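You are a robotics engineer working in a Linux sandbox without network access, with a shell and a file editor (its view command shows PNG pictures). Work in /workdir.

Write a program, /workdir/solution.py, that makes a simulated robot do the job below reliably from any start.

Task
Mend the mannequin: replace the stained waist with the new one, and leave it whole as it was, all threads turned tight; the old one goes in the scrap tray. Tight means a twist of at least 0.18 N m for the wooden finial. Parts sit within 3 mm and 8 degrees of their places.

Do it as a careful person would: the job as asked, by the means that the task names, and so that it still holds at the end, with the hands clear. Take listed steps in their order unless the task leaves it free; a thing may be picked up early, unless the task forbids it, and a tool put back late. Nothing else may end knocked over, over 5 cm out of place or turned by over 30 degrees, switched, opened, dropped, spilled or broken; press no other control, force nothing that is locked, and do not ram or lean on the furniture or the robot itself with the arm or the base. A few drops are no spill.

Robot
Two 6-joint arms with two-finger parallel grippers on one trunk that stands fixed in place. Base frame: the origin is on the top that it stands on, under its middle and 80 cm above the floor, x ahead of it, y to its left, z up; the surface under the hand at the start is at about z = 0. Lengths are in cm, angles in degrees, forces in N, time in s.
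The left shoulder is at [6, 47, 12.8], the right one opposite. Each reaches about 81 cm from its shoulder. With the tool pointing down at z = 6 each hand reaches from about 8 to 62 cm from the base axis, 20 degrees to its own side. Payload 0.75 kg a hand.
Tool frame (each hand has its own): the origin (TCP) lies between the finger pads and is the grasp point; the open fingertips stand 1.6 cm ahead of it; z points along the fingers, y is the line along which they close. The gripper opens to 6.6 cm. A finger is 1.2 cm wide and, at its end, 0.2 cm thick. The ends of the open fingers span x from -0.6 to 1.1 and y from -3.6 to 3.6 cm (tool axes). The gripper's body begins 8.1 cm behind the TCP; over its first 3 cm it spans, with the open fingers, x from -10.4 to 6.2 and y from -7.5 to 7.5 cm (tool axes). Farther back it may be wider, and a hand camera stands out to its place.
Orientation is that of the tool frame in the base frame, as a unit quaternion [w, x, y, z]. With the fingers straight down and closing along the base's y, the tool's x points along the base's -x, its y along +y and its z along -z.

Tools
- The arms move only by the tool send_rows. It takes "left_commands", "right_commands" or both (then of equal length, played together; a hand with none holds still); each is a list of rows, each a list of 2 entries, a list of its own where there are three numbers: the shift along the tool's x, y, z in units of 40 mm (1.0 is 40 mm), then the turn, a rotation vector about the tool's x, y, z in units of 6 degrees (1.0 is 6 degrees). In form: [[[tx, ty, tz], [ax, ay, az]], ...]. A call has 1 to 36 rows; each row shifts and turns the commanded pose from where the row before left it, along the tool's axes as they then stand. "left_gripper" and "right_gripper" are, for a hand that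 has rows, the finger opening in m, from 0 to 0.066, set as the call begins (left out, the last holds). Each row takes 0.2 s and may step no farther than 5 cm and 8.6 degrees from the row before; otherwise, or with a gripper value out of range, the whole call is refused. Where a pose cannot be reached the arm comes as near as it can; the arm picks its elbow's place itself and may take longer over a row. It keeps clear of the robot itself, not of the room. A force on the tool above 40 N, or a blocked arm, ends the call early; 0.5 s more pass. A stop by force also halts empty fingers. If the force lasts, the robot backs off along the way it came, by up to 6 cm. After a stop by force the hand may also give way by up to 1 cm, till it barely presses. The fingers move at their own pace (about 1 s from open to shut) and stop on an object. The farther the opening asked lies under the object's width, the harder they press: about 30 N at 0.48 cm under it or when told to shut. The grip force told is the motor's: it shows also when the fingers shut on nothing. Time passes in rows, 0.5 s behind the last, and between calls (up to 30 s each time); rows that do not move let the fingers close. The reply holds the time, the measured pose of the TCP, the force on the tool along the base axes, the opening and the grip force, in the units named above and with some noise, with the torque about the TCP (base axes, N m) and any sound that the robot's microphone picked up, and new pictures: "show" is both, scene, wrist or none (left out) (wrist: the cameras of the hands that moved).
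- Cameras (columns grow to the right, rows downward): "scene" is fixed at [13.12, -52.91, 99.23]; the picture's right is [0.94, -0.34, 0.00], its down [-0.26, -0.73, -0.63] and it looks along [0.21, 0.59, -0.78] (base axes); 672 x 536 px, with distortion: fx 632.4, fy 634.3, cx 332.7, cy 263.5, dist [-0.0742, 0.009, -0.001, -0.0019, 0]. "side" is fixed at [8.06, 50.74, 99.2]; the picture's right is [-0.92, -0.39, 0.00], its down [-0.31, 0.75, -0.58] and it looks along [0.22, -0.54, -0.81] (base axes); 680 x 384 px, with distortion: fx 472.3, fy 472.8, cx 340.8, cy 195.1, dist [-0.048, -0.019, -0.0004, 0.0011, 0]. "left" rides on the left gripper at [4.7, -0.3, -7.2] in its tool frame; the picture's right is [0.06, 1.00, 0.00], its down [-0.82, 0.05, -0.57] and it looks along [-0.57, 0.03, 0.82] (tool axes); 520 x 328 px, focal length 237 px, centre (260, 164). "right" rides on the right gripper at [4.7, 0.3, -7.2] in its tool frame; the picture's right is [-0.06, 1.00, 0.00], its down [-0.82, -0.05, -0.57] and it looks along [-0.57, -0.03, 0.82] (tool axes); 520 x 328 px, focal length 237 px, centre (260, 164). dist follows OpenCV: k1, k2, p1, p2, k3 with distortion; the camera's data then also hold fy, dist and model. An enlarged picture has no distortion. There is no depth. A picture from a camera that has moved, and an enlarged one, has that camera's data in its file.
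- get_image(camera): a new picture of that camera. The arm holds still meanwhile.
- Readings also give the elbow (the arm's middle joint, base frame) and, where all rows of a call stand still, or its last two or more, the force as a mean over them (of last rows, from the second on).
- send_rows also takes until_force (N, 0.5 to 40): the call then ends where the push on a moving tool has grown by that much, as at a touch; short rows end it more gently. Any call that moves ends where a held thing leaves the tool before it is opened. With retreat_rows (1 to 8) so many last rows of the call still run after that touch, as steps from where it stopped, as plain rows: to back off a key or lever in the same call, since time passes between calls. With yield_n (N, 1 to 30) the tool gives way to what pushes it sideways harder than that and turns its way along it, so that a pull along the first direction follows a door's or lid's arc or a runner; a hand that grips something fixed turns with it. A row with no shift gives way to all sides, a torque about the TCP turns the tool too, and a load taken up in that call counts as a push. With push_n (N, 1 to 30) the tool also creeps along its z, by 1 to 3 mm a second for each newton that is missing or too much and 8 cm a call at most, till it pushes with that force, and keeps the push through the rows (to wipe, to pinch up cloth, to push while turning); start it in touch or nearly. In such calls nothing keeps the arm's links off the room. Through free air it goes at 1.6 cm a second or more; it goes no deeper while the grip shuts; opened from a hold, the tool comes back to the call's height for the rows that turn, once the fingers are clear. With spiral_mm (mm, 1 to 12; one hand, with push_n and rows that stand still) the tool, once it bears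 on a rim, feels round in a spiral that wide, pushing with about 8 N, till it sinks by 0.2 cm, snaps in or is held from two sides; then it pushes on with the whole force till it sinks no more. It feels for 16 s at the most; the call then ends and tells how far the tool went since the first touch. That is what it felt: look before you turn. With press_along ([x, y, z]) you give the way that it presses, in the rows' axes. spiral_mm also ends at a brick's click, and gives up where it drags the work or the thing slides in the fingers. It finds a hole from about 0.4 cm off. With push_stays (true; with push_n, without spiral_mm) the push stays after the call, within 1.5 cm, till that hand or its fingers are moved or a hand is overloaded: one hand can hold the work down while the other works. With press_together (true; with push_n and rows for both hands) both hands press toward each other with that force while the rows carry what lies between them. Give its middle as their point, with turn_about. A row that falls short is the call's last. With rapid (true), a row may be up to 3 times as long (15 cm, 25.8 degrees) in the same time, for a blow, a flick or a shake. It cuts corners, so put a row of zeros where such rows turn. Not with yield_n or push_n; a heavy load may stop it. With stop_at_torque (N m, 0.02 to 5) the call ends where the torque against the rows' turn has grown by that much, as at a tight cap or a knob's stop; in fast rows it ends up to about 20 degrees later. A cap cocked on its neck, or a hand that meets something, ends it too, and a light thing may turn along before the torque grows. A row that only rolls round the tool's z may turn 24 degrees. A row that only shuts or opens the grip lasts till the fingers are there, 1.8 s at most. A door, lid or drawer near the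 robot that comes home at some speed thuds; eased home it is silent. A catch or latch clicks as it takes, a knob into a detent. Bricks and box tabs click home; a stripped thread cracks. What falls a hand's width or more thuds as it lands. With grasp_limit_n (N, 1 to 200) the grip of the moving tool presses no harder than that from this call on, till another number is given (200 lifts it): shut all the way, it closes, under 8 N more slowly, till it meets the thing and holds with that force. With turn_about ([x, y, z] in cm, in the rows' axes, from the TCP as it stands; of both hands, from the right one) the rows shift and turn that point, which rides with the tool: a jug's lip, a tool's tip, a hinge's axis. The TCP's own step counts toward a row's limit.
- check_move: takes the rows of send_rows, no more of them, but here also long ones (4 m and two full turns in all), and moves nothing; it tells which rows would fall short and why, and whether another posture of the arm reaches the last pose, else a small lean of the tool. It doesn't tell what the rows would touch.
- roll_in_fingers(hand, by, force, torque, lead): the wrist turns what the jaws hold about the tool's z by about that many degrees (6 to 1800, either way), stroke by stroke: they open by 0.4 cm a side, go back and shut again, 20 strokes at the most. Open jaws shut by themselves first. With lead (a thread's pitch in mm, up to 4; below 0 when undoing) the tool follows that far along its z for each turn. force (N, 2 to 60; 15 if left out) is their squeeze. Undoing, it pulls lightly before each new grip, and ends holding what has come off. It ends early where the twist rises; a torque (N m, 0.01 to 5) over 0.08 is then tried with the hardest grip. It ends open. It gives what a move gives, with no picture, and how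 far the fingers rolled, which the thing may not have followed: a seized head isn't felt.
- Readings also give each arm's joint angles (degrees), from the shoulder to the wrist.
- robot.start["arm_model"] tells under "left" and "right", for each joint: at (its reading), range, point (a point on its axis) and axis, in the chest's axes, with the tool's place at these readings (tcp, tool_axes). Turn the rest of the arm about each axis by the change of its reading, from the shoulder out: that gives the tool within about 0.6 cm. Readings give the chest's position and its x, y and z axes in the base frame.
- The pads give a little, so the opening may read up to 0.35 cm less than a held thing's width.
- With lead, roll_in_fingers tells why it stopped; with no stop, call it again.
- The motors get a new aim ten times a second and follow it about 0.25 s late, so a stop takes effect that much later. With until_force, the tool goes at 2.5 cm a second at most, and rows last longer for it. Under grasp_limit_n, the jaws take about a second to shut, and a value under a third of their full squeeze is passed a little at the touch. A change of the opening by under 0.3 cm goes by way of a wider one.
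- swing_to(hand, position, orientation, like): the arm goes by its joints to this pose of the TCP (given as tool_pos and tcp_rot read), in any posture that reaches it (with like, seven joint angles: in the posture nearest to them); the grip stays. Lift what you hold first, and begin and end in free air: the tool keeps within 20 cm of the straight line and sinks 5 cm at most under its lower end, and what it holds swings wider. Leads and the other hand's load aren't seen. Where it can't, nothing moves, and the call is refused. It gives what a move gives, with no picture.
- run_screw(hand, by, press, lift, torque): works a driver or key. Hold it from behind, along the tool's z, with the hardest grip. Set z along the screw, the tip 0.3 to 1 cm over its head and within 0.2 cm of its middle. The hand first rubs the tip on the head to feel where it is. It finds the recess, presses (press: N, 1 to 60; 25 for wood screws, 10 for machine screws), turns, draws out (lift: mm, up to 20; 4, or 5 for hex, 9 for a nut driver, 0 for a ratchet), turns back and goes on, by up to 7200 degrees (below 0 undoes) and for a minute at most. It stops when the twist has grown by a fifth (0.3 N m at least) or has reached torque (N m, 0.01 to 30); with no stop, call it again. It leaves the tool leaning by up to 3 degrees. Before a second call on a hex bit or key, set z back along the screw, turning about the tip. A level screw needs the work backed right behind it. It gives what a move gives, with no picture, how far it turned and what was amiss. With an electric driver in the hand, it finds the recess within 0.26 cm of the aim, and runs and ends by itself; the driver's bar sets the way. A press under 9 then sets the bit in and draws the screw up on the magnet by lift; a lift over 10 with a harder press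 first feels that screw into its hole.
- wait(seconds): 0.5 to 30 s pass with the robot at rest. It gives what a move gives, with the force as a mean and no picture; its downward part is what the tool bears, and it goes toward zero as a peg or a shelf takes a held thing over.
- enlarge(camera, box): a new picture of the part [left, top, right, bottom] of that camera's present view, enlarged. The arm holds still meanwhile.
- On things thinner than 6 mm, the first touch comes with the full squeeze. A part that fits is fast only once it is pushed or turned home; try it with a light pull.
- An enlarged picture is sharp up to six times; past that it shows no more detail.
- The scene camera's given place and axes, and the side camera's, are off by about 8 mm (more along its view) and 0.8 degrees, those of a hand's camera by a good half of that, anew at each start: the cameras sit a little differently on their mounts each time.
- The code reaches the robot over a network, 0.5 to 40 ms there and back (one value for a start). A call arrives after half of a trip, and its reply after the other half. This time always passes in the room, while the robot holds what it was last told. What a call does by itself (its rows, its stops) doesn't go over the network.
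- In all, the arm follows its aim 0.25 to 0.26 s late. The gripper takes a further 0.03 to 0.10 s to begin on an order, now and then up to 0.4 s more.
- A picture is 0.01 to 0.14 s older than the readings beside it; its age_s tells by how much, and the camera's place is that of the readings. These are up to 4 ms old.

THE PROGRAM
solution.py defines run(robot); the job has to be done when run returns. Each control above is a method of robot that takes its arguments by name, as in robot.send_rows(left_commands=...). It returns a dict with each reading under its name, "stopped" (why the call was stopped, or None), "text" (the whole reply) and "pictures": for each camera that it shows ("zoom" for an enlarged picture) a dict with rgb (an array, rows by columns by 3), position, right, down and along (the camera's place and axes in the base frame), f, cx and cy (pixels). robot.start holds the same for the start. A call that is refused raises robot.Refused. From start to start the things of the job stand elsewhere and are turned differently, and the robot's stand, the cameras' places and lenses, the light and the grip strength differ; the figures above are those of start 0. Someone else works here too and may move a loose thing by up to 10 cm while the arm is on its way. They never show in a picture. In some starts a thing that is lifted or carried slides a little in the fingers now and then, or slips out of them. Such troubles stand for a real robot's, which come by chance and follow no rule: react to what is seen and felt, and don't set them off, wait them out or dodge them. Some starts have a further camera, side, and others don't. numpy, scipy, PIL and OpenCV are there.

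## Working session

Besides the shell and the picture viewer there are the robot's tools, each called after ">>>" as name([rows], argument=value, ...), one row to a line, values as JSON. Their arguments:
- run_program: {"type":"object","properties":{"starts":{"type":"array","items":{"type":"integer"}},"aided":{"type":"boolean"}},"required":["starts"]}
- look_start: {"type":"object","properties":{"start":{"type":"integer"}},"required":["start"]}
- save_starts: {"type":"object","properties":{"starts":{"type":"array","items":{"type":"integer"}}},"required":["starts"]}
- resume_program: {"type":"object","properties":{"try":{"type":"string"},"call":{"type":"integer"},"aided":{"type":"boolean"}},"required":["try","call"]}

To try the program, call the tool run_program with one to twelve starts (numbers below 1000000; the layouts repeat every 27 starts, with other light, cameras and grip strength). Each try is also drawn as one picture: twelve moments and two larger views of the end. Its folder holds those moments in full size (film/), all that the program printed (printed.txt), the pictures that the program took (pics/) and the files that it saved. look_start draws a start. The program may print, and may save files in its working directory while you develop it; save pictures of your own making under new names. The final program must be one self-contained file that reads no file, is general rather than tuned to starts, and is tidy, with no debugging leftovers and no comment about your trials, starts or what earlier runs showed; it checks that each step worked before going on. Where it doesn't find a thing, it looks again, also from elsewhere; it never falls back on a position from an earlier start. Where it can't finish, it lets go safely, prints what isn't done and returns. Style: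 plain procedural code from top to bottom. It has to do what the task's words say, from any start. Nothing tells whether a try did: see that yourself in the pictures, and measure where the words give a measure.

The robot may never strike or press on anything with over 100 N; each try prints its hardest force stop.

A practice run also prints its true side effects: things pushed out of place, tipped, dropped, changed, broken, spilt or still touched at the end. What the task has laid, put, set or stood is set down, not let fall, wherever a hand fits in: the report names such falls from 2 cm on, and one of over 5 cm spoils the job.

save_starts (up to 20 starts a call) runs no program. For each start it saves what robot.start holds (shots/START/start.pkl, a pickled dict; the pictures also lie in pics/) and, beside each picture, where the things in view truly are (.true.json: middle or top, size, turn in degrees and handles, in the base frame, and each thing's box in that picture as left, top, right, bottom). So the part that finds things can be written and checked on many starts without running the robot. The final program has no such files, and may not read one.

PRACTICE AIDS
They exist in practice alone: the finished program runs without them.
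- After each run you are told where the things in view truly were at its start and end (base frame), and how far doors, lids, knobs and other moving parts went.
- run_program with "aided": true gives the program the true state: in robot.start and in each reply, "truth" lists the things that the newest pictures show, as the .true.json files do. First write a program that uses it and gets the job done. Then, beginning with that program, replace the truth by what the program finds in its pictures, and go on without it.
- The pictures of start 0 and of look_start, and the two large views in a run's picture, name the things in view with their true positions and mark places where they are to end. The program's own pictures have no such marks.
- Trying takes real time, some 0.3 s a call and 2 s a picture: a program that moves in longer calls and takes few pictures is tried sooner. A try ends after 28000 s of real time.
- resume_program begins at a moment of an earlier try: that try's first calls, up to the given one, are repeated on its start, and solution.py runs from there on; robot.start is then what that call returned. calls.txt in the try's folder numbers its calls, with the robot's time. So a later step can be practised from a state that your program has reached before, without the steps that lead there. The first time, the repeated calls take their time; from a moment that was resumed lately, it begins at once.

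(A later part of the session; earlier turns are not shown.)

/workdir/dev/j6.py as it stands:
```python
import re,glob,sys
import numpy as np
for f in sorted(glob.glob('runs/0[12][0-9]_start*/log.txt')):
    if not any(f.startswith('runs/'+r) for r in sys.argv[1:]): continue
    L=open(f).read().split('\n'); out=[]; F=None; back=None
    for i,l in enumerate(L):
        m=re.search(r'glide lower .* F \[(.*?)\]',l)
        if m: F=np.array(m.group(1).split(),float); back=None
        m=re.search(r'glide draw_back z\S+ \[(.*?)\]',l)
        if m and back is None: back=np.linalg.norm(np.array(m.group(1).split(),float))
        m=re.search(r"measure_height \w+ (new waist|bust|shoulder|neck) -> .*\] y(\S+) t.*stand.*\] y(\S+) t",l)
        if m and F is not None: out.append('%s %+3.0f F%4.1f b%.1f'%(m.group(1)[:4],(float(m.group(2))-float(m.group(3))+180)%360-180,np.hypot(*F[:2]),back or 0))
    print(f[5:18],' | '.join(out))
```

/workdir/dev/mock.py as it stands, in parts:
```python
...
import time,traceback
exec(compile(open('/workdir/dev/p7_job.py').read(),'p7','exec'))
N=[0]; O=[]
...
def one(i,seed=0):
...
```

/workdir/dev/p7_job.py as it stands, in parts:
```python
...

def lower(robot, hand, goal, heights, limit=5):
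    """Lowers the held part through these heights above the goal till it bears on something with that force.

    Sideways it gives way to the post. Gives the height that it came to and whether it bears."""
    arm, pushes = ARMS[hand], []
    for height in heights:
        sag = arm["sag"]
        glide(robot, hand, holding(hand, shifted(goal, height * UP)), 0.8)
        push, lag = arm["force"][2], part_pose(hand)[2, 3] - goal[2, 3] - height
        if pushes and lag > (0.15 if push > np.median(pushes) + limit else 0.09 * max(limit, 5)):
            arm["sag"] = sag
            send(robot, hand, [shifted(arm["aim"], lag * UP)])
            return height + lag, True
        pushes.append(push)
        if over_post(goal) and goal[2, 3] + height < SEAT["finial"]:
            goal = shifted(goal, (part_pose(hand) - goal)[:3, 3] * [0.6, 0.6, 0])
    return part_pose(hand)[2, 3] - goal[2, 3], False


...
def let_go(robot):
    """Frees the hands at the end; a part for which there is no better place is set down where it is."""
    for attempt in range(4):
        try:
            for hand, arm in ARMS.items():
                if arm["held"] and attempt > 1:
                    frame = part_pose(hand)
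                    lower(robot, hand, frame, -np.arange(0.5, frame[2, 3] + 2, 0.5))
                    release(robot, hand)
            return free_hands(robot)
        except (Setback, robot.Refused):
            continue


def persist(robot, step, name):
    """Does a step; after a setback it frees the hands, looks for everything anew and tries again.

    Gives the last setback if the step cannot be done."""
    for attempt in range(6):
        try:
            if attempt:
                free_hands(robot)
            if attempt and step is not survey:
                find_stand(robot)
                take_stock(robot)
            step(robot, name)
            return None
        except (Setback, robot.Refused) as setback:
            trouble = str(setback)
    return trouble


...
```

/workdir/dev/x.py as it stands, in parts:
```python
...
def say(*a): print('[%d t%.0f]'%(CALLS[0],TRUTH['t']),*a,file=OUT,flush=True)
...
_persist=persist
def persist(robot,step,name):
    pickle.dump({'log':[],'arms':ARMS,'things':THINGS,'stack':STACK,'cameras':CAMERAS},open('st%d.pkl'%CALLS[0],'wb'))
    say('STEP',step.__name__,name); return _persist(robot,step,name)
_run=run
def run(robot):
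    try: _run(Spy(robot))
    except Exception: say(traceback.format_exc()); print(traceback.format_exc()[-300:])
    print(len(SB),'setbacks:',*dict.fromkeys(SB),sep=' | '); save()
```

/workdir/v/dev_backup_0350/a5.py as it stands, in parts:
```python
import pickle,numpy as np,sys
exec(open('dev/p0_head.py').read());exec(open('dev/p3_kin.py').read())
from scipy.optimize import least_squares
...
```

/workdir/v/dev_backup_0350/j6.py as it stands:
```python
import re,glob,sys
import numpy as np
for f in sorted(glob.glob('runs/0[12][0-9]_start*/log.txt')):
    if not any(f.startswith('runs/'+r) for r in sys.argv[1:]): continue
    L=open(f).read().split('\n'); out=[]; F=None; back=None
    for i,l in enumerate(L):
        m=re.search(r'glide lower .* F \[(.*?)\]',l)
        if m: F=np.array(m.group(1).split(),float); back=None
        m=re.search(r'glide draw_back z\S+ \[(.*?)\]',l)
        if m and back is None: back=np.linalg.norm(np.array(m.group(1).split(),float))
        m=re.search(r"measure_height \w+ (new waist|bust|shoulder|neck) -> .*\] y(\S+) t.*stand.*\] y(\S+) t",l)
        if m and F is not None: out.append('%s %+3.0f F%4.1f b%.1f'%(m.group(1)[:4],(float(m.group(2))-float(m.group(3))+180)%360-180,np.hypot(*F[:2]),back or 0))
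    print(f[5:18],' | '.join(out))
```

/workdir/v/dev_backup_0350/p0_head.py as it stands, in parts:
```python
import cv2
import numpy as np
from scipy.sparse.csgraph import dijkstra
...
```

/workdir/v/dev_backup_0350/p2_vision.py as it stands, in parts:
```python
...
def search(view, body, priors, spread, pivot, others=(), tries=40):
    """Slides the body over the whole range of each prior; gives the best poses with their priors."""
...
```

```bash
cd /workdir; python3 dev/j6.py 026; grep -H "RESYNC\|SETBACK\|MOVED" runs/026_*/log.txt | cut -c1-220; n=$(grep -n "SETBACK" runs/026_start136/log.txt | head -1 | cut -d: -f1); sed -n "$((n-16)),$((n+25))p" runs/026_start136/log.txt | cut -c1-200
```

```text
026_start122/ new   +0 F 6.1 b0.4 | bust  -1 F 4.3 b0.3 | shou  +0 F 2.4 b0.3 | neck  +0 F 2.3 b0.3
026_start127/ new   +0 F15.2 b0.6 | bust  -3 F 0.7 b0.6 | shou  +0 F 6.6 b0.2 | neck  +0 F 5.0 b0.1
026_start136/ new   +1 F19.0 b0.5 | bust  +1 F 9.6 b0.9 | shou  +1 F 3.8 b0.4 | neck  +0 F 4.9 b0.6
026_start138/ new   +4 F 5.5 b1.4 | bust  +0 F 1.9 b0.2 | shou  +1 F 4.3 b0.2 | neck  +0 F 1.5 b0.3
026_start143/ new   +0 F10.0 b0.5 | bust  +0 F 4.4 b0.4 | shou  +0 F 1.0 b0.1 | neck  +0 F 3.3 b0.8
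026_start145/ new   +0 F 2.2 b0.6 | bust  +0 F 4.7 b0.8 | shou  +0 F 5.3 b0.4 | neck  -1 F 1.2 b0.4
runs/026_start127/log.txt:[14 t14] SETBACK no pose to look from is within reach ['survey', 'find_stand', 'acquaint', 'best_pose']
runs/026_start136/log.txt:[323 t648] SETBACK something is in the way of the new waist ['put_on', 'move', 'put_down']
[307 t622]       glide approach z10.2 [ 0.04 -0.06 -0.47] 0.4 F [13.4 14.1  1.6] g 6.55
[308 t623]       glide approach z6.7 [ 0.04 -0.   -0.09] 0.2 F [11.3 10.8 -0.2] g 6.55
[309 t623]    #62 look_at right new waist 0.74 [-0.07  0.01  0.02] [-0.1 -0.1 -0. ] 0.2s new waist [39.3, -7.9, 2.0] y-3.0 t0
[310 t626]       glide settle z3.3 [0.1  0.01 0.48] 0.3 F [0.9 2.  3.2] g 6.55
[311 t627]       glide settle z3.3 [-0.03 -0.04  0.08] 0.1 F [0.7 1.1 3. ] g 6.55
[312 t628] grasp right new waist -> 4.76
[313 t630]       glide lift z4.1 [-0.08 -0.12 -0.6 ] 0.7 F [ 1.3  2.5 -4.9] g 4.76
[314 t632]       glide lift z7.6 [ 0.06  0.03 -0.1 ] 0.3 F [ 5.4  5.7 -5.2] g 4.76
[315 t634]       glide lift z11.0 [-0.08 -0.04 -0.21] 0.4 F [ 1.4  2.8 -5.1] g 4.76
[316 t634]    #63 look_in_hand right new waist 0.81 [-0.09 -0.   -0.42] [-0.1  0.2 -0.1] 0.2s new waist [39.1, -8.1, 9.7] y-3.0 t0
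[318 t641]    #64 look_in_hand right new waist 0.78 [0.01 0.   0.02] [-0.   0.3 -0. ] 0.2s new waist [50.3, -7.6, 10.1] y-180.0 t0
[319 t643]       glide lower z9.1 [-0.05 -0.04 -0.5 ] 0.3 F [15.6 15.   0.3] g 4.76
[320 t644]       glide lower z7.7 [-0.1  -0.03 -0.02] 0.3 F [7.8 9.5 0.8] g 4.76
[321 t646]       glide lower z7.0 [-0.08 -0.01 -0.27] 0.1 F [ 0.2 -0.4 -1.6] g 4.76
[322 t647]       glide lower z6.3 [ 0.03 -0.06  0.46] 0.3 F [0.6 0.1 2.2] g 4.76
[323 t648] lower right -> (np.float64(3.66), True)
[323 t648] SETBACK something is in the way of the new waist ['put_on', 'move', 'put_down']
[326 t654]       glide lift z7.8 [-0.02 -0.07  0.16] 0.1 F [ 1.2  1.3 -5.8] g 4.76
[327 t655]       glide lift z10.6 [ 0.11 -0.01  0.4 ] 0.2 F [-11.4 -10.1  -2.8] g 4.76
[332 t667]    #65 look_in_hand right new waist 0.74 [-0.    0.   -0.02] [ 0.1 -0.  -0. ] 0.2s new waist [50.2, -5.6, 9.2] y-151.0 t1
[333 t669]       glide lower z9.1 [-0.13 -0.08 -0.69] 0.8 F [14.4 14.6  0.1] g 4.76
[334 t670]       glide lower z7.7 [-0.07 -0.01 -0.15] 0.5 F [13.9 13.7  0.1] g 4.76
[335 t671]       glide lower z7.0 [ 0.07 -0.04 -0.08] 0.1 F [13.7 13.5  0.1] g 4.76
[336 t673]       glide lower z6.3 [-0.02 -0.1  -0.1 ] 0.2 F [ 1.5  1.7 -2.9] g 4.76
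[337 t674]       glide lower z5.6 [0.06 0.03 0.32] 0.5 F [-3.8 -4.1 -1.4] g 4.76
[338 t676]       glide lower z4.9 [-0.03 -0.03  0.33] 0.2 F [ -9.2 -10.1  -0.7] g 4.76
[339 t677]       glide lower z4.2 [0.02 0.03 0.2 ] 0.4 F [-5.1 -5.9  0.5] g 4.76
[340 t678]       glide lower z3.8 [-0.04 -0.04  0.03] 0.4 F [-8.3 -9.1 -0.5] g 4.76
[341 t680]       glide lower z3.4 [0.03 0.04 0.11] 0.2 F [2.7 2.7 1.7] g 4.76
[342 t681]       glide lower z3.0 [0.05 0.05 0.16] 0.4 F [-6.4 -5.2  3.1] g 4.76
[343 t682]       glide lower z2.6 [0.05 0.06 0.56] 0.4 F [-3.8 -2.9  9.1] g 4.76
[344 t683] lower right -> (np.float64(0.05), True)
[346 t686]       glide draw_back z5.6 [-0.14 -0.15 -0.74] 1.0 F [12.6 12.8 -0.9] g 6.36
[348 t690]       glide draw_back z11.0 [-0.03  0.16 -0.16] 0.5 F [ 3.7  4.4 -3.7] g 6.36
[349 t690]    #66 look_at right new waist 0.78 [ 0.15  0.09 -0.05] [ 0.6 -0.5 -0.4] 0.2s new waist [50.3, -5.7, 2.0] y-150.0 t0
[353 t696]    #67 spot scene stand 0.68 [-0.23  0.21  0.04] [ 0.  -0.1 -2.7] 1.2s stand [20.9, -5.8, 13.0] y-63.0 t0
[353 t696] faced_by_tape stand -> -63
[353 t696] find stand -> (array([20.8 , -5.76,  0.  ]), -63, 'stand [20.9, -5.8, 13.0] y-63.0 t0')
[355 t704]    #68 look_at_stand left stand 0.65 [ 0.14 -0.27  0.14] [ 0.2  0.  -0.2] 0.3s stand [20.9, -5.8, 13.0] y-63.0 t0
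[357 t708]    #69 look_at_stand left stand 0.71 [-0.14  0.18 -0.05] [0.  0.4 0.3] 0.3s stand [20.9, -5.8, 13.0] y-63.0 t0
[357 t708] acquaint left -> [ 2.12  0.69 -0.45 -4.56 -2.66 -2.99 -1.89  0.4   0.27]
[360 t717]    #70 look_at_stand right stand 0.58 [-0.02  0.21  0.11] [-0.1 -0.2  0.5] 0.3s stand [20.9, -5.8, 13.0] y-63.0 t0
```

```bash
cd /workdir; cat > dev/j8.py <<'EOF'
import re,glob,sys
import numpy as np
np.set_printoptions(precision=2,suppress=True,linewidth=200)
free=[];end=[]
for f in sorted(glob.glob('runs/0[12][0-9]_start*/log.txt')):
    if not any(f.startswith('runs/'+r) for r in sys.argv[1:]): continue
    seq=[]
    for l in open(f):
        m=re.search(r'glide lower z(\S+) \[(.*?)\].* F \[(.*?)\]',l)
        if m: seq.append((float(m[1]),float(m[2].split()[2]),float(m[3].split()[2]))); continue
        m=re.search(r'lower \w+ -> \(np.float64\((\S+)\), (\w+)\)',l)
        if m:
            if seq and seq[0][0]<12:
                S=np.array(seq); h=float(m[1])
                for i in range(1,len(S)):
                    d=S[i,2]-np.median(S[:i,2]); hh=h+(S[i,0]+S[i,1]-S[-1,0]-S[-1,1])
                    (end if i==len(S)-1 else free).append((S[i,1],d,hh,h,f[5:17]))
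            seq=[]
print(len(free),len(end))
F=np.array([x[:4] for x in free]); E=np.array([x[:4] for x in end])
air=F[F[:,2]-F[:,3]>.4]
print('air lag',np.percentile(air[:,0],[50,90,99,100]),'push',np.percentile(air[:,1],[50,90,99,100]))
print('air, lag>.25'); print(air[air[:,0]>.25][:,:3].T)
print('end lag',np.percentile(E[:,0],[0,10,50,90,100]),'push',np.percentile(E[:,1],[0,10,50,90,100]),'h',np.percentile(E[:,3],[0,5,50,95,100]))
for x in end:
    if x[1]<5 or x[3]>.5: print(np.array(x[:4]),x[4])
EOF
python3 dev/j8.py 019 024 025 026
```

```text
1645 187
air lag [0.01 0.11 0.23 0.4 ] push [0.   0.95 1.94 4.3 ]
air, lag>.25
[[ 0.38  0.36  0.26  0.39  0.4   0.37  0.32  0.26  0.32  0.33]
 [ 0.65  1.75  0.1   1.9  -0.1  -0.3   0.55  0.65 -1.5  -0.8 ]
 [ 1.48  4.26  3.46  4.99  1.5   1.48  2.82  1.37  2.81  2.12]]
end lag [0.16 0.26 0.49 0.65 0.82] push [-1.2   5.38  8.55 14.48 25.3 ] h [-0.47 -0.22  0.01  0.22  3.67]
[0.57 4.3  0.07 0.07] 019_start126
[0.58 3.9  0.08 0.08] 019_start127
[0.59 4.5  0.09 0.09] 019_start129
[ 0.45  4.95 -0.05 -0.05] 019_start129
[0.66 9.1  0.57 0.57] 019_start129
[ 0.47 -1.2   3.67  3.67] 024_start136
[0.57 0.5  2.36 2.36] 024_start136
[0.53 4.2  0.03 0.03] 024_start136
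[0.67 4.1  0.18 0.18] 024_start138
[ 0.47  4.4  -0.03 -0.03] 024_start142
[0.54 3.55 0.04 0.04] 024_start142
[0.47 1.5  3.67 3.67] 024_start144
[0.57 3.75 0.07 0.07] 024_start144
[0.51 4.3  0.01 0.01] 026_start127
[0.46 1.9  3.66 3.66] 026_start136
[0.71 3.8  0.22 0.22] 026_start138
[0.56 4.65 0.06 0.06] 026_start143
```

```bash
cd /workdir; python3 - <<'EOF'
def sub(f,a,b):
    s=open(f).read(); assert s.count(a)==1,(f,a,s.count(a)); open(f,'w').write(s.replace(a,b))
sub('dev/p7_job.py','''def lower(robot, hand, goal, heights, limit=5):''','''def bears(lag, push, limit):
    """Whether the hand has met something: the less its push has grown, the farther it has to trail its aim."""
    if push > limit:
        return lag > 0.15
    return lag > (0.09 * max(limit, 5) if push > 2.8 else 1)


def lower(robot, hand, goal, heights, limit=5):''')
sub('dev/p7_job.py','''        if pushes and lag > (0.15 if push > np.median(pushes) + limit else 0.09 * max(limit, 5)):''','''        if pushes and bears(lag, push - np.median(pushes), limit):''')
sub('dev/p7_job.py','''        except (Setback, robot.Refused):
            continue
''','''        except Exception:  # nothing may keep the hands from trying again
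            continue
''')
sub('dev/p7_job.py','''        except (Setback, robot.Refused) as setback:
''','''        except Exception as setback:  # a refused call or a failed reckoning counts as a setback too
''')
sub('dev/p0_head.py','''import cv2
''','''"""Mends the mannequin: its stained waist is changed for the new one.

The finial is unscrewed, the sections above the waist are lifted off the post and set on the bare table, and the
stained waist goes into the scrap tray. Then the new waist and the sections go back, and the finial is screwed tight.
Things are found by fitting their outlines to the pictures, and each arm learns its own error from how its camera
shows the mannequin.
"""
import cv2
''')
sub('dev/x.py',"""    say('STEP',step.__name__,name); return _persist(robot,step,name)""","""    say('STEP',step.__name__,name); return _persist(robot,step,name)
def _guard(name):
    f=globals()[name]
    def g(*a,**k):
        try: return f(*a,**k)
        except Setback: raise
        except Exception: say('CRASH',traceback.format_exc()); SB.append('CRASH'); raise
    g.__name__=name; globals()[name]=g
for _n in('survey','take_off','scrap','put_on','free_hands','find_stand','take_stock'): _guard(_n)""")
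EOF
./build.sh; awk 'length>120' solution.py; python3 -c "import ast;ast.parse(open('solution.py').read())"; (python3 dev/mock.py 0 14 > v/m1.txt 2>&1 & python3 dev/mock.py 14 27 > v/m2.txt 2>&1; wait); cut -c1-60 v/m1.txt v/m2.txt | head -40; grep -c FAILED v/m1.txt v/m2.txt
```

```text
0 2434 3s nec:l45(23,29)@48,2 sho:l45(16,29)@18,10 bus:r58(2
1 2745 4s nec:l45(23,29)@20,12 sho:r45(16,29)@50,-22 bus:l45
2 2293 3s nec:l45(23,29)@48,2 sho:l45(16,29)@18,10 bus:r45(2
3 2528 4s nec:l45(23,29)@18,10 sho:r45(16,29)@50,-14 bus:l45
4 2570 5s nec:r45(23,29)@18,-10 sho:r45(16,29)@48,-4 bus:r45
5 2490 3s nec:l45(23,29)@20,14 sho:r45(16,29)@22,-22 bus:l45
6 2388 3s nec:r45(23,29)@48,-10 sho:r45(16,29)@50,-26 bus:l4
7 2326 3s nec:r45(23,29)@48,-6 sho:r45(16,29)@50,-22 bus:l45
8 2563 4s nec:l32(21,24)@46,-4 sho:r45(16,28)@50,-20 bus:l45
9 2357 3s nec:l45(23,29)@18,12 sho:r32(16,27)@50,0 bus:r45(2
10 2492 3s nec:l45(23,29)@18,16 sho:r45(16,29)@18,-10 bus:r4
11 2531 4s nec:r45(23,29)@22,-14 sho:r45(16,29)@48,-12 bus:r
12 2377 3s nec:l45(23,29)@18,14 sho:r45(16,29)@50,-12 bus:l4
13 2384 3s nec:r45(23,29)@36,0 sho:r45(16,29)@22,-12 bus:l45
14 2455 3s nec:l45(23,29)@48,2 sho:r45(16,29)@18,-26 bus:r45
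15 2355 3s nec:l45(23,29)@18,14 sho:r45(16,29)@50,-20 bus:r4
16 2366 3s nec:r45(23,27)@46,-8 sho:r45(16,29)@50,-24 bus:l4
17 2259 3s nec:r45(23,29)@48,-10 sho:l45(16,29)@18,12 bus:l4
18 2755 4s nec:r45(23,29)@22,-12 sho:l45(16,29)@18,24 bus:r4
19 2574 4s nec:l45(23,29)@18,10 sho:r45(16,29)@50,-26 bus:l4
20 2544 3s nec:r45(23,29)@48,-10 sho:r45(16,29)@50,-26 bus:l
21 2495 3s nec:r45(23,29)@48,-10 sho:r45(16,29)@48,-26 bus:l
22 2379 3s nec:l45(23,29)@18,12 sho:r45(16,29)@50,-20 bus:l4
23 2357 3s nec:r45(23,29)@48,-6 sho:r45(16,29)@50,-22 bus:l4
24 2382 3s nec:r45(23,29)@48,-10 sho:r45(16,29)@50,-26 bus:l
25 2434 3s nec:r45(23,28)@40,8 sho:r45(16,29)@18,-12 bus:r45
26 2408 3s nec:r45(23,29)@22,-14 sho:r45(16,29)@50,-6 bus:r4
v/m1.txt:0
v/m2.txt:0
```

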